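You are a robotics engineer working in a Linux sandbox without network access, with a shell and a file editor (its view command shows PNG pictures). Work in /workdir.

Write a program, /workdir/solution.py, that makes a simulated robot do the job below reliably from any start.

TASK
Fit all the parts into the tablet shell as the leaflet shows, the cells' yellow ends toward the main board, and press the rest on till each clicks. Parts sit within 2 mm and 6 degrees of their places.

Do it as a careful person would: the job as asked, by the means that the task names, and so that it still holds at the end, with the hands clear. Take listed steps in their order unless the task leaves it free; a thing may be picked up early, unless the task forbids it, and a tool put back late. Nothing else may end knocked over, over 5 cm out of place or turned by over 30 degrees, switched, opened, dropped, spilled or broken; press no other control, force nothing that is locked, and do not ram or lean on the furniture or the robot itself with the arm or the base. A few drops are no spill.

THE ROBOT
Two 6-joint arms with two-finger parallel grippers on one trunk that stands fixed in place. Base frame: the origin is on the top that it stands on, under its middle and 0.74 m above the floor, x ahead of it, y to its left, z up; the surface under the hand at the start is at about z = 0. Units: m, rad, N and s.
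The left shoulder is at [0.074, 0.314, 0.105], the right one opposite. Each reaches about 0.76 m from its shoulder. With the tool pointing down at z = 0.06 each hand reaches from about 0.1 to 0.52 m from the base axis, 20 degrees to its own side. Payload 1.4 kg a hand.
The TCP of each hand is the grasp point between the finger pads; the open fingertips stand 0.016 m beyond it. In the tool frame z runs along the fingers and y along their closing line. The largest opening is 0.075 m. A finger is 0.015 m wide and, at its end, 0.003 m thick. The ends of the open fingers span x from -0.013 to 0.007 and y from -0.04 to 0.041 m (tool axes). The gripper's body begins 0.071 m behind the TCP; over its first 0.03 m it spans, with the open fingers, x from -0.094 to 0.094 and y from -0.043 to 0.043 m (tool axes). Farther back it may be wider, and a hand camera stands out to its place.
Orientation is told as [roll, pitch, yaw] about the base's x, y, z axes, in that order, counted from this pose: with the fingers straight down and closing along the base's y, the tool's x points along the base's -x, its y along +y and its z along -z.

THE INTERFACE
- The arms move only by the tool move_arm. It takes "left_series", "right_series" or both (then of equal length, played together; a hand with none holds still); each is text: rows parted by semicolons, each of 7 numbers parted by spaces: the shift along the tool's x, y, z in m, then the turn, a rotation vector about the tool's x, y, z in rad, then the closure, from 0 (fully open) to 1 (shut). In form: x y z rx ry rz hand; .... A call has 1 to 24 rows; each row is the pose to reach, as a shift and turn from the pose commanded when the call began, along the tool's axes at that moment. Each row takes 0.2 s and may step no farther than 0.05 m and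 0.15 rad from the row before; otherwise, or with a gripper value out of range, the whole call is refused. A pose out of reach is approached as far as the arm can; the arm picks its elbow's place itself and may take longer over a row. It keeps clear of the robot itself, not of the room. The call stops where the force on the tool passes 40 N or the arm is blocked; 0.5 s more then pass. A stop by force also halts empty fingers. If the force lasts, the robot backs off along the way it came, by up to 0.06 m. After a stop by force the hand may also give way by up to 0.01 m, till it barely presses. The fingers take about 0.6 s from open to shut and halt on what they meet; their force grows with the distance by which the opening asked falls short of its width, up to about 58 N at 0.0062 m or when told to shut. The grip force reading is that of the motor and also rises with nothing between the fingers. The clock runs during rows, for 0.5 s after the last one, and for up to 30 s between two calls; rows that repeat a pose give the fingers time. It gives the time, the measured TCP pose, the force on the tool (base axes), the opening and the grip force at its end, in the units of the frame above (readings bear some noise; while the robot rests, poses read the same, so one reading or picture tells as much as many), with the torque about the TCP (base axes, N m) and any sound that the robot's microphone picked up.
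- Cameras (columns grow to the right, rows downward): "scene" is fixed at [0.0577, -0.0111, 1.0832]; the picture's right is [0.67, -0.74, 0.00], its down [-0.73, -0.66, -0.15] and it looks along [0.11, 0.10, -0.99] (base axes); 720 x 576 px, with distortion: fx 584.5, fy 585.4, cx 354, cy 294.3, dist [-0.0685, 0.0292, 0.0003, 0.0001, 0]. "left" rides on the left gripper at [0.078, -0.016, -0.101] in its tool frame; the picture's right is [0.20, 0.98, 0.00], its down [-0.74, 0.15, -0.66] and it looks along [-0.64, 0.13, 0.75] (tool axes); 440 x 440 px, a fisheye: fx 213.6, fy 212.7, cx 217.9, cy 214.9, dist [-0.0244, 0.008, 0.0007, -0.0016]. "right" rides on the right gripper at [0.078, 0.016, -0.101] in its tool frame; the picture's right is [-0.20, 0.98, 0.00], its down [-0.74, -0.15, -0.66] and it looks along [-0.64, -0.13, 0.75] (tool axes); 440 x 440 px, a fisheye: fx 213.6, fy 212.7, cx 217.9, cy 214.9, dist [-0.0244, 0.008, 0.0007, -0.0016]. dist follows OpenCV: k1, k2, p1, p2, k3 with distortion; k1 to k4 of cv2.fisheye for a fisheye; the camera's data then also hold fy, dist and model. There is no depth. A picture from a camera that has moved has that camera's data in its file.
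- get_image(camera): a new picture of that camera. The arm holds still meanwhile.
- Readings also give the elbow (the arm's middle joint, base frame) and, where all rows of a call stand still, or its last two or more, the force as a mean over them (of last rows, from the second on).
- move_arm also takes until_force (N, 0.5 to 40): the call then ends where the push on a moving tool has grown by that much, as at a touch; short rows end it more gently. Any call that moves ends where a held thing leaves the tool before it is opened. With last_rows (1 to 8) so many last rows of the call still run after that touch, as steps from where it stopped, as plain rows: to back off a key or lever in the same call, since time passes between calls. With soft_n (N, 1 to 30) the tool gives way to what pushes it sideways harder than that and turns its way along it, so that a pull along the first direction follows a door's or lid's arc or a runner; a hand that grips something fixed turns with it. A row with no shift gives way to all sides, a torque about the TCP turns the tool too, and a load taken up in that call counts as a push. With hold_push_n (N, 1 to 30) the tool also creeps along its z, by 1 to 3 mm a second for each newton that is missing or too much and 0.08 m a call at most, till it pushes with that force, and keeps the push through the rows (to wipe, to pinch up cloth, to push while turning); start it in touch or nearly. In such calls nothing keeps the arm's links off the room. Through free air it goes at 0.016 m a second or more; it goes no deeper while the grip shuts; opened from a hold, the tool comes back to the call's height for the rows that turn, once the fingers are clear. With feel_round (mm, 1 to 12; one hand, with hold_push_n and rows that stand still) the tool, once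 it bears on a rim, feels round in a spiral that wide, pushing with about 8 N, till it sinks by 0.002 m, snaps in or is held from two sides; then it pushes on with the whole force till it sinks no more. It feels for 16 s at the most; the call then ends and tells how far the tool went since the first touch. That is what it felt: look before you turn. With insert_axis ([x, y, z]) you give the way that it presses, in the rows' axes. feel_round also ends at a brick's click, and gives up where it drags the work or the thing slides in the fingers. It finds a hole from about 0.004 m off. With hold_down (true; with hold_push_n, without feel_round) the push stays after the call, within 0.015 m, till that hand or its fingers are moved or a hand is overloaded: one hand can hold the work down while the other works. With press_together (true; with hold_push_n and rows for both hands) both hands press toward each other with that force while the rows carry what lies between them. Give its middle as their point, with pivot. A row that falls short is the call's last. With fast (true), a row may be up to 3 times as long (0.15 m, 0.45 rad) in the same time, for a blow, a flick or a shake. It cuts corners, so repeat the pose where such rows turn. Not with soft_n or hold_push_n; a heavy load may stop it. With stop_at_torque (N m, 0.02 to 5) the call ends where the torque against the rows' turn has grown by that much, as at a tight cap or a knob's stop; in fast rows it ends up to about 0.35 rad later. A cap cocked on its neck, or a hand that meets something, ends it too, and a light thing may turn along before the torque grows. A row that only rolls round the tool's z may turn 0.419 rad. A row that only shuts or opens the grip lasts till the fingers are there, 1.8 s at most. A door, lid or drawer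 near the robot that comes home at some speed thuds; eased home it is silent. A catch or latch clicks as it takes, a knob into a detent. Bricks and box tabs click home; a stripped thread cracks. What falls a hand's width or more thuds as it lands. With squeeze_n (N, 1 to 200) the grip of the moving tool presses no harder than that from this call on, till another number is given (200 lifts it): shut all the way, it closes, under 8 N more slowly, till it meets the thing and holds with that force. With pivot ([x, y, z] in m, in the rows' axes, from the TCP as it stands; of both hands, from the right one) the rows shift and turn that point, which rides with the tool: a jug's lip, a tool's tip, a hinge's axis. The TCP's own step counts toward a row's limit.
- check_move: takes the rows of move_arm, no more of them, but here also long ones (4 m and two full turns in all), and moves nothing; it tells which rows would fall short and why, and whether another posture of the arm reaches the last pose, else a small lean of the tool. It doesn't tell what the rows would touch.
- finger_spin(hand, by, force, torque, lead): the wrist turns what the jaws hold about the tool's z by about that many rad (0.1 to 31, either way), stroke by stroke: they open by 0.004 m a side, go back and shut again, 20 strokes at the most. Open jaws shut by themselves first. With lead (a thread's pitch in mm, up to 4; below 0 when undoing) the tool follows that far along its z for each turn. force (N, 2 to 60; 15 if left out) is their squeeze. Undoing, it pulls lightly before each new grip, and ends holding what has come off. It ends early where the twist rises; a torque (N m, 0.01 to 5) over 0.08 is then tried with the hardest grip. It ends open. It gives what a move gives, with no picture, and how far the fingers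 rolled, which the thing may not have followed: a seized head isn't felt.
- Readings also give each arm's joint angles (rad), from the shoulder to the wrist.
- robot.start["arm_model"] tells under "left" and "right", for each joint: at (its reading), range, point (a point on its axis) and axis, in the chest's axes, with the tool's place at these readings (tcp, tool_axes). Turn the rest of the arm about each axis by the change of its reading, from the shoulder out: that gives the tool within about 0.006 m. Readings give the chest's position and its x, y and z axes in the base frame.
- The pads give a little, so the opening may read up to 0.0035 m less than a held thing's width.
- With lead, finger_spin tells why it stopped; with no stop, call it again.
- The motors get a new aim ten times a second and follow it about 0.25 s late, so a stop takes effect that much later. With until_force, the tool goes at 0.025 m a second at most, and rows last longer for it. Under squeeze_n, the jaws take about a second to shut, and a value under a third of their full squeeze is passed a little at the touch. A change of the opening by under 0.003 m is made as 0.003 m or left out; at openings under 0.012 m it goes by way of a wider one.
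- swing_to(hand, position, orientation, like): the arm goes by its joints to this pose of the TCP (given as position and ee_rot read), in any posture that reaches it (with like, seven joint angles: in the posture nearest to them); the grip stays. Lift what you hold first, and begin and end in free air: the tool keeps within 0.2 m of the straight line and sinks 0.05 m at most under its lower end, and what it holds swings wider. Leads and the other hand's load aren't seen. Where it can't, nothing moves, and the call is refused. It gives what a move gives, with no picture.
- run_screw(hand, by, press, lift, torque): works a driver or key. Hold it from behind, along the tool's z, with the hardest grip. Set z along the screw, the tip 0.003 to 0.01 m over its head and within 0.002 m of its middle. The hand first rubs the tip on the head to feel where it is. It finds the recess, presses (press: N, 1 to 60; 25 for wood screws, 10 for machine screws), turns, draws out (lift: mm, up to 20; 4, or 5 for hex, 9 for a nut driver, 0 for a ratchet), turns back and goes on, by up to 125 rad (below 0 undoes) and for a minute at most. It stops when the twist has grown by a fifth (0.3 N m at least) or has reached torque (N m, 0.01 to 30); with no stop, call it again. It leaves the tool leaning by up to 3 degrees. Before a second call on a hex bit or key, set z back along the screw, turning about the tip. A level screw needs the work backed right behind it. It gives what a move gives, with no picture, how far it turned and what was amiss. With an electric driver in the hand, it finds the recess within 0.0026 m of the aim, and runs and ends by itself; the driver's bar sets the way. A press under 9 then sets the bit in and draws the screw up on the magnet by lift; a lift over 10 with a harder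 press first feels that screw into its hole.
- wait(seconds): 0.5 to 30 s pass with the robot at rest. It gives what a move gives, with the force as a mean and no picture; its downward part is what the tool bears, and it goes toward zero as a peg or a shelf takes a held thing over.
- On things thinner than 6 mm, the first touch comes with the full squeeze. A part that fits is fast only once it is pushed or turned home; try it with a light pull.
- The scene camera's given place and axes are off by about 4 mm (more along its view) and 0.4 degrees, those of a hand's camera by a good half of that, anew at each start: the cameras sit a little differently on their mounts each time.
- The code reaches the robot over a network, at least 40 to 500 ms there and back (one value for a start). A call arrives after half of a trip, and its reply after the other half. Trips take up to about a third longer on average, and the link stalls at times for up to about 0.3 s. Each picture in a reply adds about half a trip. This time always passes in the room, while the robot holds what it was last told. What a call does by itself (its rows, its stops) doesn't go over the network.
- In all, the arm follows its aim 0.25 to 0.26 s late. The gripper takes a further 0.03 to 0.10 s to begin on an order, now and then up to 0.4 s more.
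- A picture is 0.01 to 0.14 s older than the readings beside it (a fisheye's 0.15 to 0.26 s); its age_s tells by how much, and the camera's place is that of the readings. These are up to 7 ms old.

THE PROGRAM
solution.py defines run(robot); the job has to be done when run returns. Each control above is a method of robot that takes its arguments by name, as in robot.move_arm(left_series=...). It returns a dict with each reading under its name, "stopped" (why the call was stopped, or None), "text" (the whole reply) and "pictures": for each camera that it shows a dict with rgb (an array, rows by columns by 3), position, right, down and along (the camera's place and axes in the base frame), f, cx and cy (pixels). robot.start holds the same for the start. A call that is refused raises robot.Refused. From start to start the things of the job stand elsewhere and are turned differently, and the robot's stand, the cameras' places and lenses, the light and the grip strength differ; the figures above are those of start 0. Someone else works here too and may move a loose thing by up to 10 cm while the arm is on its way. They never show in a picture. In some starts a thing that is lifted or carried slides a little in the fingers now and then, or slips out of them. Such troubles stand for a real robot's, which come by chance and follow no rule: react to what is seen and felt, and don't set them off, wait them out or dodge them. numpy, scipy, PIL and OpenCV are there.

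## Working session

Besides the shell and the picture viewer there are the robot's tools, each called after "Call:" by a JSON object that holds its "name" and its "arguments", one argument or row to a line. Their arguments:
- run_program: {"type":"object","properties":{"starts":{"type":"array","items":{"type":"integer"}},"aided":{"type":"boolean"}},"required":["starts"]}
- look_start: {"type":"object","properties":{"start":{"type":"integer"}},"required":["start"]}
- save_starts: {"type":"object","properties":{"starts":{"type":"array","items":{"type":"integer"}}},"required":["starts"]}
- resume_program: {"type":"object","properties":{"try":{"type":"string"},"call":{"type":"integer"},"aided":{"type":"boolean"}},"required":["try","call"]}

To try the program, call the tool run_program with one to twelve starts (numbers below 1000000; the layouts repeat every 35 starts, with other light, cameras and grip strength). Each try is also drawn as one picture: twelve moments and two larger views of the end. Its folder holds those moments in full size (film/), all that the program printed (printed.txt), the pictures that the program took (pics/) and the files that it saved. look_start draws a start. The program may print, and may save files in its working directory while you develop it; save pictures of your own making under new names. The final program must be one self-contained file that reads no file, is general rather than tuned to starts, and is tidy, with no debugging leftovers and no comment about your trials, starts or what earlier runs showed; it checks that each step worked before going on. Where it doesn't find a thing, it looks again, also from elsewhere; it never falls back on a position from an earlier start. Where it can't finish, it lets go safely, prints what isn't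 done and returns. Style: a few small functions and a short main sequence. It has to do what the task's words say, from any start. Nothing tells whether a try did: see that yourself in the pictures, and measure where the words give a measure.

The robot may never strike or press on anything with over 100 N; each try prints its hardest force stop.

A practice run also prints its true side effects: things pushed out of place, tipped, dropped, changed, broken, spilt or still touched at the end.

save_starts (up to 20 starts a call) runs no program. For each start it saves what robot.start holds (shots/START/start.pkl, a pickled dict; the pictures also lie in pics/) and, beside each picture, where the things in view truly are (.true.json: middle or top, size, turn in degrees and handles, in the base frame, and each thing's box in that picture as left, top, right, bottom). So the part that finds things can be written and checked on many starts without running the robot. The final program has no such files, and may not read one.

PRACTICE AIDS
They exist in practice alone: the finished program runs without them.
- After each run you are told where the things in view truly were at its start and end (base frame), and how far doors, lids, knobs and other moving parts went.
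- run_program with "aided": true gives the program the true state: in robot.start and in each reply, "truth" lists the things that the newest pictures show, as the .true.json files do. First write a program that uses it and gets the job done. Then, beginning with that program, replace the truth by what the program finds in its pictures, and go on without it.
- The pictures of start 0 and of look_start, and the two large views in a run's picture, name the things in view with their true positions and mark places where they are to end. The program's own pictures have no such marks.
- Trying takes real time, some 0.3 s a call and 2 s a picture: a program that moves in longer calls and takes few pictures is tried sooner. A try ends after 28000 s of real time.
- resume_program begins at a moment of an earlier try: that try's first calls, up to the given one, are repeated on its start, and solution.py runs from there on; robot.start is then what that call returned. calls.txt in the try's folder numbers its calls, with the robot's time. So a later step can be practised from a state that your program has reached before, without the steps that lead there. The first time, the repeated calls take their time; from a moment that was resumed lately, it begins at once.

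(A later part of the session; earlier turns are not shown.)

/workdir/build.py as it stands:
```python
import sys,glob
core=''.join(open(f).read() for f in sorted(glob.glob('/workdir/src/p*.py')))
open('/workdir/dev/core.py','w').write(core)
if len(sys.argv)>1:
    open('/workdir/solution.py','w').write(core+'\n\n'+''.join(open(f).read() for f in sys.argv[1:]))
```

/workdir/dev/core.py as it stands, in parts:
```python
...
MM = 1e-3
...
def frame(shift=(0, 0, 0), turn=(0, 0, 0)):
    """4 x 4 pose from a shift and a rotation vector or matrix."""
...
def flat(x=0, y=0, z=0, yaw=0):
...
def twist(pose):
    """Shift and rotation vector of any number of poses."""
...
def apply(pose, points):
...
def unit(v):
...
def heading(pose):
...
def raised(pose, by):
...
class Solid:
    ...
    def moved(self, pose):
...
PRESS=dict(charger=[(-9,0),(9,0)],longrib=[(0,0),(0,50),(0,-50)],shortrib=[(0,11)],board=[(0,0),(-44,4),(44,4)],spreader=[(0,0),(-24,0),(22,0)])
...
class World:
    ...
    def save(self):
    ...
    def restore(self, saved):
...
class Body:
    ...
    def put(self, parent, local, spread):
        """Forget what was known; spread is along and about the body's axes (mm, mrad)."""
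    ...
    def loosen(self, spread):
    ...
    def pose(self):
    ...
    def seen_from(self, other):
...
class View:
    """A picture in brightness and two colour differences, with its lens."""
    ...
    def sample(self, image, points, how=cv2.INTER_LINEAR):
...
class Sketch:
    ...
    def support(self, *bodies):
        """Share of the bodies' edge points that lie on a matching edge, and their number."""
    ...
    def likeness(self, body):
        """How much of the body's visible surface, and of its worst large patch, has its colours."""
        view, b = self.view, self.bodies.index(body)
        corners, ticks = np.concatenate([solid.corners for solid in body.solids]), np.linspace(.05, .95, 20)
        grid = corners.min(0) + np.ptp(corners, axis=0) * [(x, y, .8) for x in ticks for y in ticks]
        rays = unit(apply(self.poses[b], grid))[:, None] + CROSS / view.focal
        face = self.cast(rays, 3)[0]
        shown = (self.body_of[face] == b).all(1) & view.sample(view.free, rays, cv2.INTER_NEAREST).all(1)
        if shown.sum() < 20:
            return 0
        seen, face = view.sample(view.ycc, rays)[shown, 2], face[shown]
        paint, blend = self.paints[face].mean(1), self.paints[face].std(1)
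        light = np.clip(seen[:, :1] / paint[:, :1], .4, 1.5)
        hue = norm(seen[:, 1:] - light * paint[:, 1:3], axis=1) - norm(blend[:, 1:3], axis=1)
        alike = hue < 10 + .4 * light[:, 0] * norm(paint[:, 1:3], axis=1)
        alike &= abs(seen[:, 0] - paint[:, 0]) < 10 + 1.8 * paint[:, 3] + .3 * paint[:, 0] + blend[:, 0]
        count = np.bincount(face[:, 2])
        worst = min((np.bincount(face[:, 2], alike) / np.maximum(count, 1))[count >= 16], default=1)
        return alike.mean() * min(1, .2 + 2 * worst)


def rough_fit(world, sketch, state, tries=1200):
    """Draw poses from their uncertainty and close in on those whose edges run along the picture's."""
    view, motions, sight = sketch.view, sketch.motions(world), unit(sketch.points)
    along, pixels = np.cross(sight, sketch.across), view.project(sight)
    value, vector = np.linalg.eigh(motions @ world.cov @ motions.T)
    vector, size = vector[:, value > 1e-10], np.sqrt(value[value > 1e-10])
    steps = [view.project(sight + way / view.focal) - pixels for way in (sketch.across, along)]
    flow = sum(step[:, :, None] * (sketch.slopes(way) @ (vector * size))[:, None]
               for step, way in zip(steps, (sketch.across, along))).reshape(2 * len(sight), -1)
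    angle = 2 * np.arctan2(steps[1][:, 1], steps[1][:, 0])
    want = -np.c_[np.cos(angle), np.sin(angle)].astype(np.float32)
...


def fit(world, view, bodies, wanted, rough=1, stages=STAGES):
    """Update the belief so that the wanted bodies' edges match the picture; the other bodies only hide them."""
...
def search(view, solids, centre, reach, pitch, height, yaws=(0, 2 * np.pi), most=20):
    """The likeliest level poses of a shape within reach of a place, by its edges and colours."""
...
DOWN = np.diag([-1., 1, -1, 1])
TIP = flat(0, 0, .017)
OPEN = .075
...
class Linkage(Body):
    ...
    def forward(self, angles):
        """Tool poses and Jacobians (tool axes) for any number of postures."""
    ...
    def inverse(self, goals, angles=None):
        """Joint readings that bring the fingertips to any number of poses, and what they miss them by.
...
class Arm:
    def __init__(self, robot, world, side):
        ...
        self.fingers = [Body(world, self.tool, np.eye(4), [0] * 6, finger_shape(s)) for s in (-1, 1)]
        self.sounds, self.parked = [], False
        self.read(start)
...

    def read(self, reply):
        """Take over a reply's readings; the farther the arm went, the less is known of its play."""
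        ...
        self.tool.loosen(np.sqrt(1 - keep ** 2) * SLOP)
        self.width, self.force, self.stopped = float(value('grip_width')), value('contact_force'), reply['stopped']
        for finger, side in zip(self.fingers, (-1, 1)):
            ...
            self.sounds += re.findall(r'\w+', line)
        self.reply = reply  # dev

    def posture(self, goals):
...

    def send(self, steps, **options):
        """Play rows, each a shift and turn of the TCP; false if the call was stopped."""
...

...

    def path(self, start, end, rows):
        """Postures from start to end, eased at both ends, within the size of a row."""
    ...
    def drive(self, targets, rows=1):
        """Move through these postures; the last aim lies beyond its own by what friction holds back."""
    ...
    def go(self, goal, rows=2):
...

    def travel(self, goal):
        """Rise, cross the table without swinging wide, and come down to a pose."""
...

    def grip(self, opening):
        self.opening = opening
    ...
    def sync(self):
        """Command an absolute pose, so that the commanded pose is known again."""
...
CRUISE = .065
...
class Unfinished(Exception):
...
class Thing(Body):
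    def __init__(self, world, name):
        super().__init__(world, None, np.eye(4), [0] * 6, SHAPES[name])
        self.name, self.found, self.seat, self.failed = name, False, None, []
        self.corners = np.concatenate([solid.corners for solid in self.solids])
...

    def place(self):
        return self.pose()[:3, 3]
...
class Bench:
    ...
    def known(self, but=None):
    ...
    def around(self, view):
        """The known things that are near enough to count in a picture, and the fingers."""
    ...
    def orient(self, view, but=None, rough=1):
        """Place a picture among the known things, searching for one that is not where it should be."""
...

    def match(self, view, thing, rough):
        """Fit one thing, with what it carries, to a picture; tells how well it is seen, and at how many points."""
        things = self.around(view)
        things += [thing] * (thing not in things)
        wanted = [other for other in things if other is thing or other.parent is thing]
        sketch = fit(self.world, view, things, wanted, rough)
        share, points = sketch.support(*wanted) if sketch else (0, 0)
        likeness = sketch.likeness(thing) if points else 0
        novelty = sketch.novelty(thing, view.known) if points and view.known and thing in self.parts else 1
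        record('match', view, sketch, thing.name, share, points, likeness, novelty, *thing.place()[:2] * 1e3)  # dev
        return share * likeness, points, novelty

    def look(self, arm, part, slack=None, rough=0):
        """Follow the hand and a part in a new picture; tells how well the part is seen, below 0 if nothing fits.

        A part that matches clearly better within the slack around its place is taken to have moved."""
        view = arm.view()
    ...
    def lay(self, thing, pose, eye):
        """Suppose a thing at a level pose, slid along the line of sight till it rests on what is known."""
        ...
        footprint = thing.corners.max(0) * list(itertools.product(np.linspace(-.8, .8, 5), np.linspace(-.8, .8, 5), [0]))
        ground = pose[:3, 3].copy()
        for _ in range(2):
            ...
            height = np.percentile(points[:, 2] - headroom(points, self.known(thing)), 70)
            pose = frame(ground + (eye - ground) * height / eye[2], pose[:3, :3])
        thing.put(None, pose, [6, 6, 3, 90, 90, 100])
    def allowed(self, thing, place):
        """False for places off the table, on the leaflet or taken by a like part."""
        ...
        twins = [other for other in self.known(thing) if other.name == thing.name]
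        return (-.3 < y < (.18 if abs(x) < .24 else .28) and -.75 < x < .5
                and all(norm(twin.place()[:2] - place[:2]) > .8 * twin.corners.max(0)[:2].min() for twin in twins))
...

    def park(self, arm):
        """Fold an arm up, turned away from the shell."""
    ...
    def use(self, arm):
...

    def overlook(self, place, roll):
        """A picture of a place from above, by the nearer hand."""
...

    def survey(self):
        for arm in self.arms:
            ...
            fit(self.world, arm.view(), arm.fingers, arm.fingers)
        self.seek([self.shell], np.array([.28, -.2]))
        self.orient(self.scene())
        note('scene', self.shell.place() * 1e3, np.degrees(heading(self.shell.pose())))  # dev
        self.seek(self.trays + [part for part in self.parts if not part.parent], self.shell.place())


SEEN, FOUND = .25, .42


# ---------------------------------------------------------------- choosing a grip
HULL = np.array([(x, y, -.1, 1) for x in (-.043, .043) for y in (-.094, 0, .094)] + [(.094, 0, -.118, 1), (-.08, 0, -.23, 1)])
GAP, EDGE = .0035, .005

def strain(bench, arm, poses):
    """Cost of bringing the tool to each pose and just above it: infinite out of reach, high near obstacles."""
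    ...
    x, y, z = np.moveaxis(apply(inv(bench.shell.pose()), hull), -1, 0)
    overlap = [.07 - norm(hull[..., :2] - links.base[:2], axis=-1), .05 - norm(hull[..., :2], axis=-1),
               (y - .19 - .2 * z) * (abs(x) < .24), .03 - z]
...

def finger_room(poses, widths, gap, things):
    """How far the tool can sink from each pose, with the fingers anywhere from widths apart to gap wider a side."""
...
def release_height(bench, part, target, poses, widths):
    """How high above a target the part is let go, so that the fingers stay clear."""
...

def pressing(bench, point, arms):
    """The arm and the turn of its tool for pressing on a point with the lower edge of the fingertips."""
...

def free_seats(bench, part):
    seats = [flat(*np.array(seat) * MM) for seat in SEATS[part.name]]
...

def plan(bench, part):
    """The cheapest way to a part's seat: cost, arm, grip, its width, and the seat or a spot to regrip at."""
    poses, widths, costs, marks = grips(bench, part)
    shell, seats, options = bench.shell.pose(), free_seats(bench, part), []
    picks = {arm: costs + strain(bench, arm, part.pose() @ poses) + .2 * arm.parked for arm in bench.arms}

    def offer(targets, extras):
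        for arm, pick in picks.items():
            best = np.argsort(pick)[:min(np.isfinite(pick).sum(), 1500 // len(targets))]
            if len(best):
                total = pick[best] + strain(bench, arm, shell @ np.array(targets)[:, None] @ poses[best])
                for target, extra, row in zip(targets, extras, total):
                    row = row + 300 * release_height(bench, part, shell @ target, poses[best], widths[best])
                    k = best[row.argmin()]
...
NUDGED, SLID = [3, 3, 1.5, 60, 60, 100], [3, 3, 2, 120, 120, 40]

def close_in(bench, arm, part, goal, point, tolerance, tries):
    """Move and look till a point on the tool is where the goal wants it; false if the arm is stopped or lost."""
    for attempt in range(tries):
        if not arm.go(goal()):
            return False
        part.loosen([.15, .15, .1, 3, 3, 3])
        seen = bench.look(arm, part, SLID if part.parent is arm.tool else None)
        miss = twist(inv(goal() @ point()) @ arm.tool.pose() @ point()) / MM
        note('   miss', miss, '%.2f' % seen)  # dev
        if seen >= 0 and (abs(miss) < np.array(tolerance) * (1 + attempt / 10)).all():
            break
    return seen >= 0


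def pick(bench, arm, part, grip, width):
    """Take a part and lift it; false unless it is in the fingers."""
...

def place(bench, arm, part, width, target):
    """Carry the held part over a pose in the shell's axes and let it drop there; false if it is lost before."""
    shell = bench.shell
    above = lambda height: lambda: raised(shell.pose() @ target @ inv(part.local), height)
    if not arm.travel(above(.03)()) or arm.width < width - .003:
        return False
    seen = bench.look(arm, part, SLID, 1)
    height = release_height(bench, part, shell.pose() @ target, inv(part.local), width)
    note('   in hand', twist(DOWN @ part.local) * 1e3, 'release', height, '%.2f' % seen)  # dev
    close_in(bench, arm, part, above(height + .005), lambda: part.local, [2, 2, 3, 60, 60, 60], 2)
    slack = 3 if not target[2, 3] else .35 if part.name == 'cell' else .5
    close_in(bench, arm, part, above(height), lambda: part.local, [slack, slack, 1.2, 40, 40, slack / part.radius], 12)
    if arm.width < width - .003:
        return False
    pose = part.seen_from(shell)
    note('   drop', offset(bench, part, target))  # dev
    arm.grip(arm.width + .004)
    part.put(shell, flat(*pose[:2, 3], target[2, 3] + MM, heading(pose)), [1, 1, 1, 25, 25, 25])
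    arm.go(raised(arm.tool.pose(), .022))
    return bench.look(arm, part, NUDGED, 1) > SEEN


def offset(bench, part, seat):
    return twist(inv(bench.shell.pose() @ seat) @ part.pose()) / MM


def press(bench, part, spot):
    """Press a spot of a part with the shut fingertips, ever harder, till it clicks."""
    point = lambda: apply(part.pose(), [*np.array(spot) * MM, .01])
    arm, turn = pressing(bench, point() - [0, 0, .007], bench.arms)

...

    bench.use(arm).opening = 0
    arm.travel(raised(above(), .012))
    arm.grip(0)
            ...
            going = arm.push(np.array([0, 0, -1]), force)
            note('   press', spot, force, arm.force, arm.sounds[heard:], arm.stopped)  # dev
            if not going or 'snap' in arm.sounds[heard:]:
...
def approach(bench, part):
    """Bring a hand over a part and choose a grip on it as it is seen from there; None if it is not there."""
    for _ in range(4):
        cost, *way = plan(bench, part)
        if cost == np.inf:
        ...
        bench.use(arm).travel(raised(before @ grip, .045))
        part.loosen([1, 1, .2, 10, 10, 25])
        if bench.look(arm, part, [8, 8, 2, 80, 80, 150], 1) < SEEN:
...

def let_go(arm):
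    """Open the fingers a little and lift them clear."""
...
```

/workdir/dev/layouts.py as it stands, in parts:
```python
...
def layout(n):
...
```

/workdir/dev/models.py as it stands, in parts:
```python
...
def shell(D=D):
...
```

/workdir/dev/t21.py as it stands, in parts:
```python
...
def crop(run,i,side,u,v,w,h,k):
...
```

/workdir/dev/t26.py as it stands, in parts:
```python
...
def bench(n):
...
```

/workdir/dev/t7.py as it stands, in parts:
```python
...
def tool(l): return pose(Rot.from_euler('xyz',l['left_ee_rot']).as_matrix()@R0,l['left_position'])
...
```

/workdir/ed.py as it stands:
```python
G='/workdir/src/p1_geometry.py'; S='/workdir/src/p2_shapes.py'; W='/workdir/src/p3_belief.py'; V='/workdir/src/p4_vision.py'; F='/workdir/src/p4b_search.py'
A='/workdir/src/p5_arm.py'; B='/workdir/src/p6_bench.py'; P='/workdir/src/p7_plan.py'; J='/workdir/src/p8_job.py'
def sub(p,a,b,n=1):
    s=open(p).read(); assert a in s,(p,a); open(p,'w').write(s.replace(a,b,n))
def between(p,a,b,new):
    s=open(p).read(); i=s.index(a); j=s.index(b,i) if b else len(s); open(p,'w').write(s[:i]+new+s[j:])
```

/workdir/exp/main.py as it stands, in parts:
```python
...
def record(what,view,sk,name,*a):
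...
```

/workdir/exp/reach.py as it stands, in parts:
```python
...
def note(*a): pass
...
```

View /workdir/v/a.png

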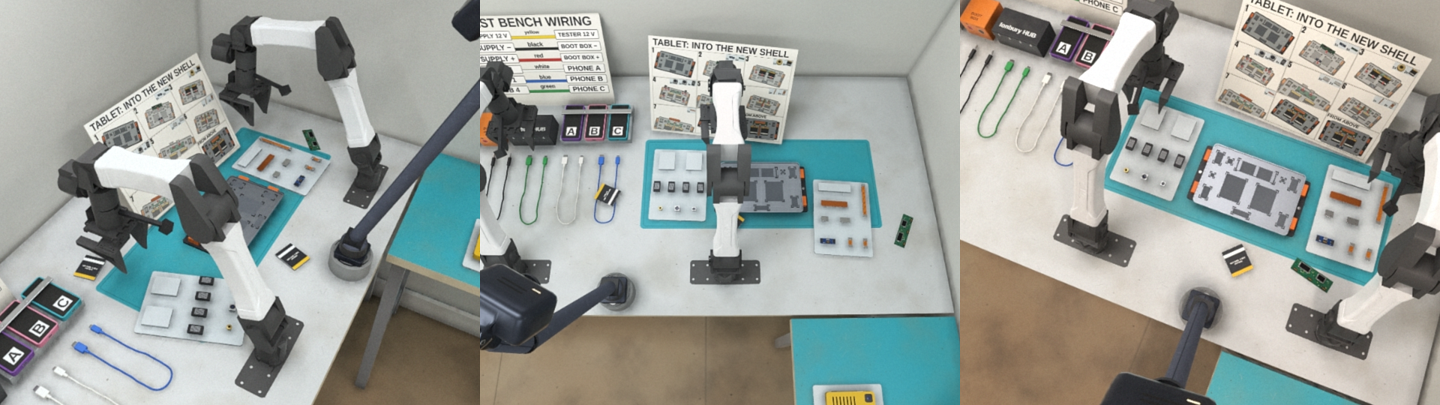

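```bash
cd /workdir
python3 - <<'E'
from ed import *
# --- arm: oracle, out-of-reach
between(A,'    def send(self','    def path(self','''    def series(self, steps):
        closure = np.clip(1 - self.opening / OPEN, 0, 1)
        return {self.side + '_series': ';'.join(' '.join(f'{value:.6f}' for value in (*step, closure)) for step in steps)}

    def steps(self, postures):
        """The rows that lead from the present aim through these postures."""
        return twist(TIP @ inv(self.links.forward(self.aim)[0]) @ self.links.forward(np.array(postures))[0] @ inv(TIP))

    def send(self, steps, **options):
        """Play rows, each a shift and turn of the TCP; false if the call was stopped or fell short."""
        reply = self.robot.move_arm(**self.series(steps), **options)
        self.read(reply)
        self.parked = False
        return not reply['stopped'] and 'out of reach' not in reply['text']

    def play(self, postures):
        for k in range(0, len(postures), 24):
            steps, self.aim = self.steps(postures[k:k + 24]), postures[k:k + 24][-1]
            if not self.send(steps):
                self.sync()
                return False
        return True

''')
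between(A,'    def travel(self','    def grip(self','''    def route(self, goal):
        """Postures that rise, cross the table without swinging wide, and come down to a pose."""
        start, base = self.tool.pose(), self.links.base[:2]
        if norm(twist(inv(start) @ goal) / [.03, .03, .1, .5, .5, .5]) < 1:
            return [self.posture(goal)]
        ends = np.array([raised(pose, max(0, CRUISE - pose[2, 3])) for pose in (start, goal)])
        first, last = self.posture(ends)
        share = np.linspace(0, 1, 2 + int(abs(last - first)[[0, 1]].max() / .35))[:, None]
        postures = first + (last - first) * share
        poses = self.links.forward(postures + self.links.offsets)[0]
        chord = poses[0, :3, 3] + (poses[-1, :3, 3] - poses[0, :3, 3]) * share
        out = poses[:, :2, 3] - base
        radius = np.minimum(norm(out, axis=1), np.maximum(.2, norm(chord[:, :2] - base, axis=1)))
        poses[:, :3, 3] = np.c_[base + unit(out) * radius[:, None], chord[:, 2]]
        return [*self.links.inverse(poses, postures)[0]] + [self.posture(goal)] * int(goal[2, 3] < CRUISE)

    def travel(self, goal):
        return self.drive(self.route(goal))

    def admits(self, goal):
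        """Ask the robot whether it would bring the tool to a pose; what it won't is avoided from then on."""
        postures = [self.aim] + self.route(goal)
        postures = np.concatenate([np.linspace(a, b, 3)[1:] for a, b in zip(postures, postures[1:])])[-24:]
        text = self.robot.check_move(**self.series(self.steps(postures)))['text']
        if re.search(rf'\\b{len(postures)} \\(row', text):
            self.barred.append(postures[-1])
            return False
        return True

''')
sub(A,"self.sounds, self.parked = [], False","self.sounds, self.barred, self.parked = [], [], False")
sub(A,"self.width, self.force, self.stopped = float(value('grip_width')), value('contact_force'), reply['stopped']","self.width, self.force = float(value('grip_width')), value('contact_force')")
sub(A,"        self.reply = reply  # dev\n","")
sub(J,", arm.stopped)",")")
# --- hull
between(P,'HULL =','GAP, EDGE','''HULL = np.array([(.076, 0, -.14, 1), (-.01, .064, -.09, 1), (-.01, -.064, -.09, 1), (-.056, 0, -.13, 1)])
BULK = np.array([.015, .03, .03, .06])
''')
between(P,'    overlap = [','def finger_room','''    overlap = [.085 - norm(hull[..., :2] - links.base[:2], axis=-1), .08 - norm(hull[..., :2] - (-.04, 0), axis=-1),
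               np.where(abs(x) < .24, y - .19 - .2 * z, -1), .02 - z]
    crowded = np.maximum(0, (np.max(overlap, 0) + BULK).max(-1))
    for posture in arm.barred:
        reached &= norm((angles[0] - posture) / [.1, .1, .1, .1, .1, .3], axis=-1) > 1
    return np.where(reached, 12 * np.maximum(0, .2 - spare) + 150 * crowded, np.inf)


''')
between(P,'def pressing','def free_seats','''def pressing(bench, point):
    """The arm and the turn of its tool for pressing on a point with the lower edge of the fingertips."""
    ways = list(itertools.product(np.arange(16) * np.pi / 8, (-.12, -.25, -.4, -.55, .12, .25)))
    poses = np.array([flat(*point, yaw) @ frame(turn=(0, lean, 0)) @ DOWN @ flat(np.sign(lean) * EDGE) for yaw, lean in ways])
    while True:
        costs = [strain(bench, arm, poses) + np.array([5 * abs(lean) + (lean > 0) for _, lean in ways]) + 3 * arm.parked
                 + norm(twist(inv(arm.tool.pose()) @ poses)[:, 3:], axis=1) for arm in bench.arms]
        a, k = np.unravel_index(np.argmin(costs), np.shape(costs))
        if costs[a][k] == np.inf:
            raise Unfinished('a seat is out of reach')
        if bench.use(bench.arms[a]).admits(poses[k]):
            return bench.arms[a], flat(*-point) @ poses[k]


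''')
sub(J,"pressing(bench, point() - [0, 0, .007], bench.arms)","pressing(bench, point() - [0, 0, .007])")
sub(J,"    bench.use(arm).opening = 0\n","    arm.opening = 0\n")
sub(P,"def plan(bench, part):","def cheapest(bench, part):")
open(P,'a').write('''

def plan(bench, part):
    """The cheapest way to a part's seat that the robot agrees to."""
    while True:
        cost, *way = cheapest(bench, part)
        if cost == np.inf:
            raise Unfinished(f'{part.name} is out of reach')
        arm, grip, _, mark, target = way
        note('  plan %.1f' % cost, arm.side, twist(grip @ DOWN), mark, target[:3, 3] * 1e3)  # dev
        if bench.use(arm).admits(part.pose() @ grip) and arm.admits(bench.shell.pose() @ target @ grip):
            return way
''')
between(J,'        cost, *way = plan','        part.loosen([1, 1, .2','''        way = arm, grip, width, _, _ = plan(bench, part)
        before, arm.opening = part.pose(), min(OPEN, width + .02)
        arm.travel(raised(before @ grip, .045))
''')
# --- likeness: chroma
between(V,'        count = np.bincount(face','def rough_fit','''        count = np.bincount(face[:, 2])
        worst = min((np.bincount(face[:, 2], alike) / np.maximum(count, 1))[count >= 16], default=1)
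        colour = ((seen * paint[:, :3])[:, 1:].sum(1).mean() + 25) / ((light * paint[:, 1:3] ** 2).sum(1).mean() + 25)
        return alike.mean() * min(1, .2 + 2 * worst) * np.clip(2 * colour, 0, 1)


''')
E
cd dev; cat t25.py; cat t26.py
```

```text
from layouts import *
import core,sys
core.note=print; core.record=lambda w,v,sk,n,*a: print('      .',w,n,np.array(a)) if VERB else 0
VERB=len(sys.argv)>2
for n in eval(sys.argv[1]):
    R,log=load(12,n); B=Bench(R); L=layout(n); print('==',n,[(k,L[k][:2,3]*1e3,round(np.degrees(heading(L[k])))) for k in('shell','trayL','trayR') if k in L],[(k,T[:3,3]*1e3) for k,T,_ in L['loose']])
    V=[(i,l) for i,l in enumerate(log) if l[0]=='get_image']
    for j in (8,9,10,3,4,0,6,7):
        i,l=V[j]; side=l[1]['camera']; t=time.process_time()
        if side!='scene': a=B.arms[side=='right']; a.read(log[i-1][2]); v=View(l[2]['pictures'][side],a.camera)
        else: v=View(l[2]['pictures'][side],B.camera)
        eye=v.camera.pose()[:3,3]; c,r=(B.shell.place(),.7) if side=='scene' else (eye,1.3*eye[2])
        st=not B.orient(v)
        for th in [B.shell]+B.trays+[p for p in B.parts if not p.parent]:
            if not th.found and (B.shell.found or th is B.shell): B.find(th,v,c,r)
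        print(' view',l[3],'bad' if st else '','%.1fs'%(time.process_time()-t))
        if len(B.known())==20: break
from layouts import *
import core,sys
core.note=print; core.record=lambda *a:0
def bench(n):
    class R: start=pickle.load(open(f'/workdir/shots/{n}/start.pkl','rb'))
    B=Bench(R); L=layout(n)
    if n==2: L['shell']=flat(.312,-.11,0,-np.pi/2)
    for th in [B.shell]+B.trays:
        T=L.get(th.name)
        if T is None: T=flat(.25,L['shell'][1,3]+(.29 if th.name=='trayL' else -.29),0,-np.pi/2)
        B.lay(th,T,None)
    loose=list(L['loose'])
    for p in B.parts:
        if not p.parent:
            c=[l for l in loose if l[0]==p.name]
            if c:
                loose=[l for l in loose if l is not c[0]]; T=c[0][1].copy(); T[2,3]=max(0,T[2,3]); p.put(None,T,[0]*6); p.found=True
    return B
if __name__=='__main__':
  for n in eval(sys.argv[1]):
    B=bench(n); out=[]; t=time.process_time()
    for name in LEAFLET:
        for part in [p for p in B.parts if p.name==name and p.found]:
            s=name[:7]+':'
            for it in range(3):
                cost,*way=plan(B,part)
                if cost==np.inf: s+='INF'; break
                arm,grip,width,mark,target=way; lean=np.arccos(-grip[2,2])
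                s+='%s%.0f'%(arm.side[0].upper(),cost)+('/%.1f'%lean if lean>.01 else '')
                part.put(B.shell,target,[0]*6)
                if target[2,3]: part.seat=target; break
                s+='>'
            out.append(s)
    print(n,'%.0fs'%(time.process_time()-t),' '.join(out),flush=True)
```

```bash
cd /workdir; python3 - <<'E'
from ed import *
sub(B,"self.name, self.found, self.seat, self.failed = name, False, None, []","self.name, self.found, self.seat, self.failed, self.decoys = name, False, None, [], []")
between(B,'        return (-.3 < y <','    def park','''        return (-.3 < y < (.18 if abs(x) < .24 else .3) and abs(x) < .58
                and all(norm(twin.place()[:2] - place[:2]) > .8 * twin.corners.max(0)[:2].min() for twin in twins))

    def find(self, thing, view, centre, reach):
        """Search a picture for a thing within reach of a place; one that looks the same turned keeps its heading."""
        eye, saved, best = view.camera.pose()[:3, 3], self.world.save(), (FOUND, None)
        if thing in self.parts:
            pitch, span = max(eye[2] / view.focal, thing.radius / 18), np.pi / SYMMETRY.get(thing.name, 1)
            guesses = search(view, thing.solids, centre, reach, pitch, .012, heading(thing.pose()) + np.array([-span, span]))
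        else:
            load = [solid.moved(part.local) for part in self.parts if part.parent is thing for solid in part.solids]
            pitch = .007 if thing is self.shell else .004
            guesses = search(view, thing.solids + load, centre, reach, pitch, 0, (-2.5, -.6))
        guesses = [pose for _, pose in guesses if self.allowed(thing, pose[:3, 3])]
        for pose in guesses[:6] if thing in self.parts else guesses[:2] * 3:
            self.lay(thing, pose, eye)
            score, _, novelty = self.match(view, thing, 2)
            if thing in self.parts:
                corners = apply(thing.seen_from(view.camera), thing.corners)
                score *= novelty * view.sample(view.free, corners[None], cv2.INTER_NEAREST).mean()
                score *= .6 ** sum(norm(decoy - thing.place()) < thing.radius for decoy in thing.decoys)
            if score > best[0]:
                best = score, self.world.save()
            self.world.restore(saved)
        if best[1]:
            self.world.restore(best[1])
            note('found', thing.name, 'score %.2f' % best[0], thing.place() * 1e3, np.degrees(heading(thing.pose())))  # dev
        return bool(best[1])

''')
sub(B,"pose = frame(ground + (eye - ground) * height / eye[2], pose[:3, :3])","pose = frame(guess + (eye - guess) * (height - guess[2]) / (eye[2] - guess[2]), pose[:3, :3])")
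sub(B,"ground = pose[:3, 3].copy()","guess = pose[:3, 3].copy()")
between(B,'    def overlook','    def survey','''    def overlook(self, place, roll, close):
        """A picture of a place from above, by the nearer hand."""
        last = self.shell.place()[1] - .33 if self.shell.found else -.3
        place = np.array([max(place[0], .17 if abs(place[1]) < .2 else .06), max(place[1], last)])
        arm = self.use(min(self.arms, key=lambda arm: norm(place - arm.links.base[:2])))
        out = place - arm.links.base[:2]
        spot = arm.links.base[:2] + unit(out) * np.clip(norm(out) + .04, .18, .44 if close else .34)
        arm.opening = OPEN
        arm.travel(flat(*spot, .07 if close else .13, np.arctan2(out[1], out[0]) + roll) @ DOWN)
        return arm.view()

    def scene(self):
        return View(self.robot.get_image(camera='scene')['pictures']['scene'], self.camera)

    def views(self, place, rounds):
        """Pictures around a place, round by round, each with the distance from the place to search."""
        shifts = np.array([(0, 0), (0, 1), (0, -1), (-1, .6), (-1, -.6), (0, 2), (-1, 1.6), (-1, -1.6)])
        for reach, roll in rounds:
            for k, shift in enumerate(shifts[:8 if reach > .3 else 5]):
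                yield self.overlook(place[:2] + shift * min(reach / 2, .22), roll, reach < .2), reach
                if k % 3 == 2 and reach > .3:
                    yield self.scene(), reach

    def seek(self, things, place, rounds):
        """Look around till all these things are found, and any tray that turns out to have moved."""
        for view, reach in self.views(place, rounds):
            eye = view.camera.pose()[:3, 3]
            area = min((place, reach), (eye, 1.3 * eye[2]), key=lambda area: area[1])
            if self.orient(view):
                for thing in things:
                    if not thing.found:
                        self.find(thing, view, *area)
            if all(thing.found for thing in things):
                return
        raise Unfinished('not found: ' + ', '.join(thing.name for thing in things if not thing.found))

''')
sub(B,"self.seek([self.shell], np.array([.28, -.2]))","self.seek([self.shell], np.array([.28, -.2]), EVERYWHERE)")
sub(B,"if not part.parent], self.shell.place())","if not part.parent], self.shell.place(), EVERYWHERE)")
sub(B,"SEEN, FOUND = .25, .42","""SEEN, FOUND = .25, .42
EVERYWHERE = [(.7, 0), (.7, 1.5), (.7, -1.5)]
NEARBY = [(.11, 0), (.14, 1.5), (.22, -1.5), (.7, 0)]""")
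open(S,'a').write("\nSYMMETRY=dict(speaker=2,large=4,small=4,motor=40,longcan=2,shortcan=2,longrib=2,shortrib=2,spreader=2)\n")

between(J,'def close_in','def pick','''def close_in(bench, arm, part, goal, point, tolerance, tries):
    """Move and look till a point on the tool is where the goal wants it; false if the arm is stopped, lost or far off."""
    for attempt in range(tries + 4):
        if not arm.go(goal()):
            return False
        part.loosen([.15, .15, .1, 3, 3, 3])
        seen = bench.look(arm, part, SLID if part.parent is arm.tool else None)
        miss = twist(inv(goal() @ point()) @ arm.tool.pose() @ point()) / MM
        note('   miss', miss, '%.2f' % seen)  # dev
        if seen >= 0 and (abs(miss) < np.array(tolerance) * (1 + attempt / 10 + (attempt >= tries) / 2)).all():
            return True
    return False


''')
between(J,'def place','def offset','''def place(bench, arm, part, width, target):
    """Carry the held part to just over a pose in the shell's axes."""
    shell = bench.shell
    above = lambda height: lambda: raised(shell.pose() @ target @ inv(part.local), height)
    if not arm.travel(above(.03)()) or arm.width < width - .003:
        return False
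    seen = bench.look(arm, part, SLID, 1)
    height = release_height(bench, part, shell.pose() @ target, inv(part.local), width)
    note('   in hand', twist(DOWN @ part.local) * 1e3, 'release', height, '%.2f' % seen)  # dev
    slack = 3 if not target[2, 3] else .35 if part.name == 'cell' else .5
    return (close_in(bench, arm, part, above(height + .005), lambda: part.local, [2, 2, 3, 60, 60, 60], 2) and
            close_in(bench, arm, part, above(height), lambda: part.local, [slack, slack, 1.2, 40, 40, slack / part.radius], 10))


def release(bench, arm, part, width, target):
    """Let the part down on its target, or else suppose it under the hand, and see where it lies."""
    pose = part.seen_from(bench.shell)
    note('   drop', target is not None and offset(bench, part, target))  # dev
    if target is None:
        bench.lay(part, flat(*part.place(), heading(part.pose())), part.place() + [0, 0, 1])
    else:
        part.put(bench.shell, flat(*pose[:2, 3], target[2, 3] + MM, heading(pose)), [1, 1, 1, 25, 25, 25])
    arm.grip(min(OPEN, width + .004))
    arm.go(raised(arm.tool.pose(), .022))
    return bench.look(arm, part, NUDGED, 1) > SEEN


''')
between(J,'def let_go','LEAFLET','''def carry(bench, part):
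    """Take a part to its seat or a place to regrip it; false if it is then not seen."""
    way = approach(bench, part)
    if not way:
        part.decoys.append(part.place())
        return False
    arm, grip, width, mark, target = way
    part.last = part.place()
    if not pick(bench, arm, part, grip, width):
        part.failed.append(mark)
        arm.grip(min(OPEN, width + 2 * GAP))
        arm.go(raised(arm.tool.pose(), .03))
        part.loosen([2, 2, .5, 30, 30, 60])
        return True
    placed = any(place(bench, arm, part, width, target) for _ in range(3) if arm.width > width - .003)
    part.last = part.place()
    return release(bench, arm, part, width, target if placed else None)


def fasten(bench, part):
    """If a part lies in a seat, press it home unless it is a cell; true if it is then fitted."""
    seat = min(free_seats(bench, part), key=lambda seat: norm(offset(bench, part, seat)[:2]))
    off = offset(bench, part, seat)
    if norm(off[:2]) > 2.5 or abs(off[5]) > 150:
        return False
    note('   laid', off)  # dev
    if part.name == 'cell':
        home = (abs(off) < [.9, .9, 1.2, 20, 20, 25]).all()
    else:
        home = any(press(bench, part, spot) for spot in PRESS.get(part.name, [(0, 0)] * 2))
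    if home:
        part.seat = seat
        part.put(bench.shell, seat, [.3, .3, .2, 3, 3, 8])
        bench.look(next(arm for arm in bench.arms if not arm.parked), part, rough=1)
        note('   DONE', part.name, offset(bench, part, seat))  # dev
    return home


def fit_in(bench, part):
    """Get one part into a seat, however often it has to be found and taken again."""
    part.last = part.place()
    for attempt in range(15):
        note('PART', part.name, attempt)  # dev
        if not carry(bench, part):
            part.found = False
            bench.seek([part], part.last, NEARBY)
        if fasten(bench, part):
            return
    raise Unfinished(f'{part.name} does not stay in its seat')


''')
E
sed -i 's/=plan(B,part)/=cheapest(B,part)/' dev/t26.py
cat >> exp/main.py <<'E'
E
cat > exp/late.py <<'E'
LEAFLET=['board','charger','cell','longcan','shortcan','longrib','shortrib','spreader']
E
python3 build.py exp/main.py exp/late.py; cd dev; (python3 t25.py "[35,37,41,46,54,58]" > /tmp/a.txt &  python3 t26.py "[1,8,14,20,28,33]"; wait); cut -c1-200 /tmp/a.txt
```

```text
1 1s board:R4 charger:R2 cell:L2 cell:L2 motor:L1 large:L1 small:L3/0.2 speaker:L1 speaker:L1 speaker:L2/0.1 speaker:L3/0.3 longcan:R2 shortca:R1 longrib:R1 shortri:R1 shortri:R1 spreade:R2
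8 1s board:R2 charger:R2 cell:L4/0.2 cell:R2 motor:R1 large:R1 small:R1 speaker:L2/0.1 speaker:R1 speaker:R1 speaker:R1 longcan:R1 shortca:R1 longrib:R1 shortri:R1 shortri:R1 spreade:R2
14 2s board:R2 charger:R6>R5/0.2 cell:R2 cell:R2 motor:R1 large:R1 small:R1 speaker:R1 speaker:R1 speaker:R1 speaker:R2/0.1 longcan:R1 shortca:R1 longrib:R1 shortri:R1 shortri:R1 spreade:R2
20 2s board:R7/0.4 charger:R3/0.1 cell:R2 cell:R5/0.1 motor:R1 large:R1 small:R1 speaker:R1 speaker:R1 speaker:R1 speaker:R1 longcan:R1 shortca:R1 longrib:R2/0.1 shortri:R1 shortri:R1 spreade:R2
28 2s board:R2 charger:R3 cell:L2 cell:R2/0.1 motor:L8/0.3 large:L2/0.1 small:L3/0.2 speaker:L2/0.1 speaker:L1 speaker:L2/0.1 speaker:L3/0.3 longcan:R2 shortca:R1 longrib:R1 shortri:R2/0.1 shortri:R3/0.1 spreade:R2
33 2s board:R9 charger:R2 cell:L3 cell:L2 motor:L1 large:L1 small:L3/0.2 speaker:L1 speaker:L1 speaker:L2/0.1 speaker:L3/0.3 longcan:R2/0.1 shortca:R1 longrib:R1 shortri:R1 shortri:R1 spreade:R2
== 35 [('shell', array([324.,  90.]), -90), ('trayL', array([263.31, 372.39]), -96), ('trayR', array([ 313.91, -202.26]), -108)] [('cell', array([433.,  47.,   0.])), ('cell', array([334., 469.,   7.]
 view ('right', 0, 0)  2.7s
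found shell score 0.92 [316.7   80.34   0.02] -89.82872235494074
found trayR score 0.81 [ 315.45 -211.11    0.05] -107.83521293236797
found board score 0.85 [ 172.98 -254.22    1.2 ] 61.74581788751244
 view ('right', 0.5, 0)  9.0s
found cell score 0.52 [443.52  38.96   0.32] 118.28026890416851
 view ('right', 0.95, 0)  4.8s
found cell score 0.71 [347.73 465.55   2.02] -56.15370714664802
 view ('left', 0, 0)  3.5s
found trayL score 0.86 [267.8  369.6   -0.04] -95.82183299775565
 view ('left', 0.5, 0)  1.8s
== 37 [('shell', array([ 312., -160.]), -90), ('trayR', array([ 301.36, -411.9 ]), -87)] [('cell', array([534., 239.,   0.])), ('cell', array([167., -95.,   0.])), ('board', array([ 166., -223.,    0.
found shell score 0.94 [ 299.17 -104.34    0.01] -84.54202279584054
found trayR score 0.83 [ 312.21 -405.58   -0.2 ] -81.95671536269377
found board score 0.44 [ 160.88 -230.1    -1.31] -133.92751724931037
 view ('right', 0, 0)  9.9s
found trayL score 0.81 [233.62 185.54  -0.01] -97.69791726980432
found cell score 0.64 [158.37 -94.39   0.61] 65.66304515388143
 view ('right', 0.5, 0)  4.7s
found cell score 0.44 [511.78 258.67  -0.41] -20.13639888199935
 view ('right', 0.95, 0)  2.0s
== 41 [('shell', array([ 208., -406.]), -90), ('trayL', array([ 235., -155.]), -90), ('trayR', array([ 145.57, -705.86]), -98)] [('cell', array([229.,  -8.,   0.])), ('cell', array([ -44., -344.,    0
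found shell score 0.91 [ 209.32 -406.32   -0.02] -92.1808670724406
found trayL score 0.90 [ 238.68 -152.68   -0.14] -92.0418184702626
found cell score 0.57 [237.28  -5.47   1.2 ] 102.29054144214598
 view ('right', 0, 0)  12.0s
 view ('right', 0.5, 0)  5.6s
 view ('right', 0.95, 0)  5.6s
 view ('left', 0, 0)  3.6s
 view ('left', 0.5, 0)  4.0s
found trayR score 0.92 [ 136.85 -706.96   -0.13] -98.09025323076906
found cell score 0.87 [ -49.97 -343.68    0.02] -174.2357811163363
found board score 0.94 [  46.72 -450.08   -0.16] 141.01715230203556
 view park  8.9s
== 46 [('shell', array([ 300., -214.]), -90), ('trayL', array([231.9,  76.7]), -101), ('trayR', array([ 257.24, -469.69]), -93)] [('cell', array([418., 173.,   0.])), ('cell', array([367.,  75.,   7.]
found shell score 0.94 [ 314.98 -209.19    0.02] -87.8507959046309
found trayR score 0.79 [ 266.99 -469.79   -0.41] -91.53854197452392
found board score 0.94 [ 150.09 -450.78    5.9 ] 49.14384220514093
 view ('right', 0, 0)  10.4s
found trayL score 0.85 [231.19  76.81   0.06] -100.21354986662763
found cell score 0.71 [371.29  84.17   1.61] 71.99764846581367
found cell score 0.65 [405.62  66.08   2.5 ] -107.64865876082835
 view ('right', 0.5, 0)  5.4s
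== 54 [('shell', array([ 316., -410.]), -90), ('trayL', array([ 257.31, -128.2 ]), -55), ('trayR', array([ 335.91, -703.72]), -114)] [('cell', array([471., -74.,   0.])), ('cell', array([125., -99.,  
found shell score 0.88 [ 320.16 -405.83   -0.02] -84.91041573958587
found trayL score 0.92 [ 235.37 -130.99   -0.23] -50.350759760420985
found trayR score 0.65 [ 365.07 -695.26    0.04] -109.63335098408598
found cell score 0.82 [443.09 -54.28   0.54] 167.6462116491612
found board score 0.90 [ 114.32 -471.36   -0.95] -66.81202241275234
 view ('right', 0, 0)  11.0s
found cell score 0.74 [100.22 -99.25   2.04] -175.26104060610658
 view ('right', 0.5, 0)  2.1s
== 58 [('shell', array([312.,  90.]), -90), ('trayL', array([337.78, 387.91]), -81), ('trayR', array([ 274.82, -159.55]), -88)] [('cell', array([427., 201.,   4.])), ('cell', array([442.,  65.,   0.])
 view ('right', 0, 0)  2.4s
found shell score 0.91 [298.1   97.19  -0.01] -85.84363776329535
found trayR score 0.81 [ 275.05 -155.27   -0.1 ] -84.08195627776539
 view ('right', 0.5, 0)  10.9s
found cell score 0.68 [429.17  79.21   0.55] 83.63651540583515
found board score 0.85 [ 155.86 -123.3     3.7 ] 85.45380878868367
 view ('right', 0.95, 0)  5.4s
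 view ('left', 0, 0)  3.0s
found trayL score 0.79 [333.31 393.88   0.06] -80.58298864997735
 view ('left', 0.5, 0)  3.3s
found cell score 0.71 [425.74 207.36   0.15] -136.60466967749375
 view park  3.7s
```

```bash
cd /workdir/dev; python3 - <<'E'
from layouts import *
from PIL import Image
R,log=load(12,46); V=[(i,l) for i,l in enumerate(log) if l[0]=='get_image']
i,l=V[9]; print([(t['name'],t['centre'],t['yaw']) for t in l[2].get('truth',[]) if 'cell' in t['name']])
Image.fromarray(l[2]['pictures'][l[1]['camera']]['rgb']).crop((0,60,300,330)).resize((750,675),Image.BICUBIC).save('../v/a.png')
E
```

```text
[('battery cell', [0.418, 0.173, 0.002], -93.0), ('battery cell', [0.367, 0.075, 0.009], 71.0)]
```

View /workdir/v/a.png

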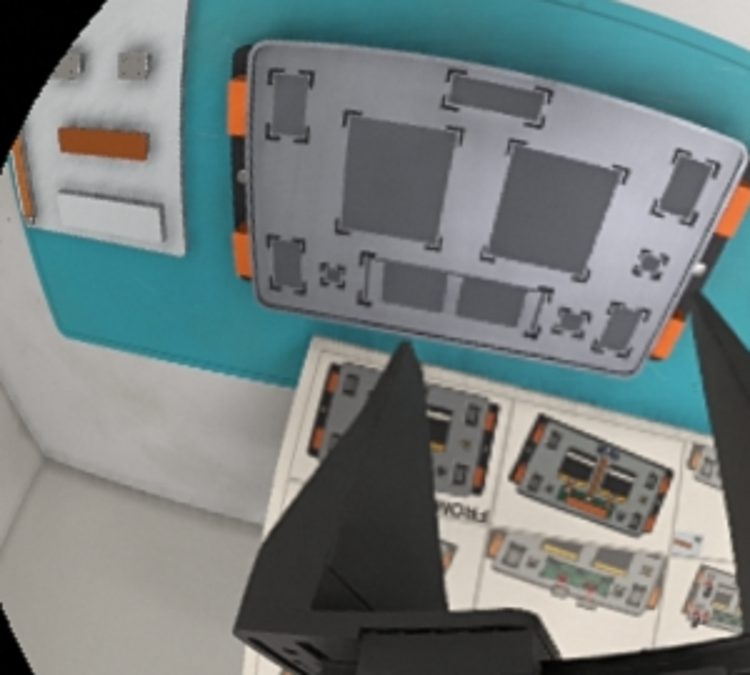

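```bash
cd /workdir/dev; python3 - <<'E'
from layouts import *
from PIL import Image
R,log=load(12,46); V=[(i,l) for i,l in enumerate(log) if l[0]=='get_image']
i,l=V[9]
Image.fromarray(l[2]['pictures'][l[1]['camera']]['rgb']).crop((280,120,440,300)).resize((560,630),Image.BICUBIC).save('../v/a.png')
E
```

```text
(no output)
```

View /workdir/v/a.png

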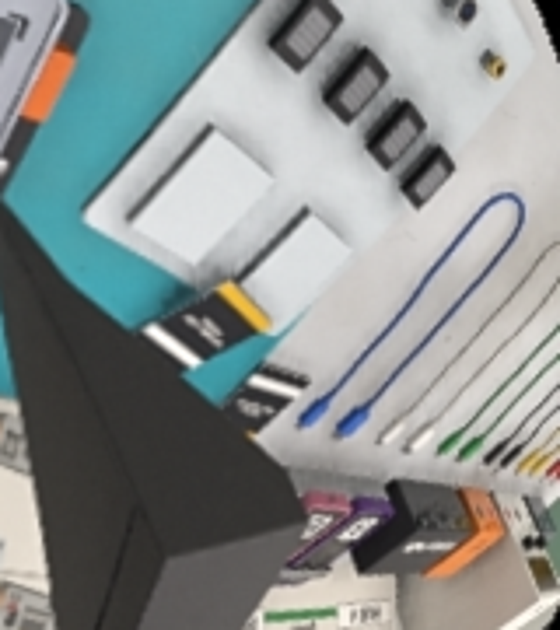

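```bash
cd /workdir/dev; cat > t43.py <<'E'
from t26 import *
for n in range(35):
    B=bench(n); out=[]
    for p in B.parts:
        if p.name in('cell','board') and p.found:
            g=np.array(list(itertools.product(np.linspace(-1,1,15),np.linspace(-1,1,15),[0])))*p.corners.max(0); W=apply(p.pose(),g)
            for o in B.known(p):
                if o.name in ('trayL','trayR'): continue
                q=apply(inv(o.pose()),W); ins=(abs(q[:,:2])<o.corners.max(0)[:2]).all(1).mean()
                if ins: out.append('%s(z%.0f)/%s(z%.0f) %.2f'%(p.name,p.place()[2]*1e3,o.name,o.place()[2]*1e3,ins))
    t=[(k[0],t) for k,_,t in layout(n)['loose'] if t>6]
    if out or t or len(layout(n)['loose'])<3: print(n,len(layout(n)['loose']),out,t)
E
python3 t43.py
```

```text
0 3 ['cell(z0)/shell(z0) 0.09'] [('c', 9), ('b', 10)]
3 3 ['board(z3)/shell(z0) 0.00'] []
4 3 [] [('c', 10)]
7 3 ['cell(z4)/shell(z0) 0.08', 'cell(z4)/shell(z0) 0.23', 'board(z12)/longrib(z12) 0.13'] []
9 3 ['cell(z4)/shell(z0) 0.07'] []
11 3 ['board(z7)/charger(z12) 0.11'] [('c', 12), ('b', 10)]
13 3 ['board(z8)/longrib(z12) 0.08'] [('b', 9)]
15 3 ['cell(z4)/shell(z0) 0.08', 'board(z14)/longrib(z12) 0.10'] []
16 3 ['board(z3)/shell(z0) 0.15'] []
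17 3 ['cell(z4)/shell(z0) 0.03', 'board(z3)/shortrib(z12) 0.01'] []
18 3 ['cell(z0)/shell(z0) 0.03'] []
20 3 ['cell(z4)/shell(z0) 0.12'] []
21 3 ['board(z13)/spreader(z12) 0.12', 'board(z13)/shortcan(z12) 0.09'] [('c', 11)]
22 3 ['cell(z0)/shell(z0) 0.04'] [('c', 11)]
23 3 ['cell(z4)/shell(z0) 0.04'] []
24 2 [] []
26 3 ['cell(z0)/shell(z0) 0.02', 'board(z10)/shell(z0) 0.03', 'board(z10)/spreader(z12) 0.04'] [('c', 9)]
27 3 [] [('c', 10)]
29 3 ['board(z11)/longrib(z12) 0.18'] [('c', 13), ('b', 24)]
30 3 [] [('c', 7), ('b', 11)]
31 3 ['cell(z4)/shell(z0) 0.00', 'board(z11)/longcan(z12) 0.12'] [('b', 10)]
```

```bash
cd /workdir; python3 - <<'E'
from ed import *
sub(V,'''"""How much of the body's visible surface, and of its worst large patch, has its colours."""''','''"""How much of the body's visible surface, and of its worst large patch, has its colours; and how much is visible."""''')
sub(V,"        if shown.sum() < 20:\n            return 0\n","        if shown.sum() < 20:\n            return 0, 0\n")
sub(V,"* np.clip(2 * colour, 0, 1)","* np.clip(2 * colour, 0, 1), (self.body_of[middle] == b).mean() * inside.mean()")
sub(V,"""        shown = (self.body_of[face] == b).all(1) & view.sample(view.free, rays, cv2.INTER_NEAREST).all(1)
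""","""        middle, inside = face[:, 2], view.sample(view.free, rays, cv2.INTER_NEAREST).all(1)
        shown = (self.body_of[face] == b).all(1) & inside
""")
between(B,'    def match(self','    def look(self','''    def match(self, view, thing, rough):
        """Fit one thing, with what it carries, to a picture.

        Tells how well it is seen, at how many points, and how much that counts where it wasn't known to lie."""
        things = self.around(view)
        things += [thing] * (thing not in things)
        wanted = [other for other in things if other is thing or other.parent is thing]
        sketch = fit(self.world, view, things, wanted, rough)
        share, points = sketch.support(*wanted) if sketch else (0, 0)
        (likeness, visible), weight = sketch.likeness(thing) if points else (0, 0), 1
        if points and thing in self.parts:
            weight = min(1, .25 + visible) ** 2 * (sketch.novelty(thing, view.known) if view.known else 1)
        record('match', view, sketch, thing.name, share, points, likeness, weight, *thing.place()[:2] * 1e3)  # dev
        return share * likeness, points, weight

''')
between(B,'            score, _, novelty = self.match(view, thing, 2)','            if score > best[0]','''            score, _, weight = self.match(view, thing, 2)
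            score *= weight * .6 ** sum(norm(decoy - thing.place()) < thing.radius for decoy in thing.decoys)
''')
E
python3 build.py exp/main.py exp/late.py; cd dev; python3 t25.py "[37,46]" | cut -c1-200
```

```text
== 37 [('shell', array([ 312., -160.]), -90), ('trayR', array([ 301.36, -411.9 ]), -87)] [('cell', array([534., 239.,   0.])), ('cell', array([167., -95.,   0.])), ('board', array([ 166., -223.,    0.
found shell score 0.94 [ 299.18 -104.35    0.01] -84.54543596376581
found trayR score 0.83 [ 312.21 -405.57   -0.21] -81.95834698884802
found board score 0.44 [ 160.94 -230.14   -1.3 ] -133.92907496618537
 view ('right', 0, 0)  10.3s
found trayL score 0.81 [233.74 185.5   -0.01] -97.72404715537711
found cell score 0.64 [158.38 -94.4    0.64] 65.64347888929308
 view ('right', 0.5, 0)  5.2s
found cell score 0.62 [512.14 258.97  -0.71] -20.470257534167956
 view ('right', 0.95, 0)  2.2s
== 46 [('shell', array([ 300., -214.]), -90), ('trayL', array([231.9,  76.7]), -101), ('trayR', array([ 257.24, -469.69]), -93)] [('cell', array([418., 173.,   0.])), ('cell', array([367.,  75.,   7.]
found shell score 0.94 [ 314.97 -209.18    0.02] -87.8470929344073
found trayR score 0.79 [ 266.98 -469.79   -0.4 ] -91.53543559954247
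found board score 0.97 [ 150.32 -450.85    5.97] 49.175150281065704
 view ('right', 0, 0)  10.4s
found trayL score 0.85 [231.28  76.75   0.06] -100.21046738431615
found cell score 0.72 [370.96  84.4    1.56] 72.0728821833848
 view ('right', 0.5, 0)  4.9s
found cell score 0.79 [416.95 177.53   0.15] -92.20011048501513
 view ('right', 0.95, 0)  2.0s
```

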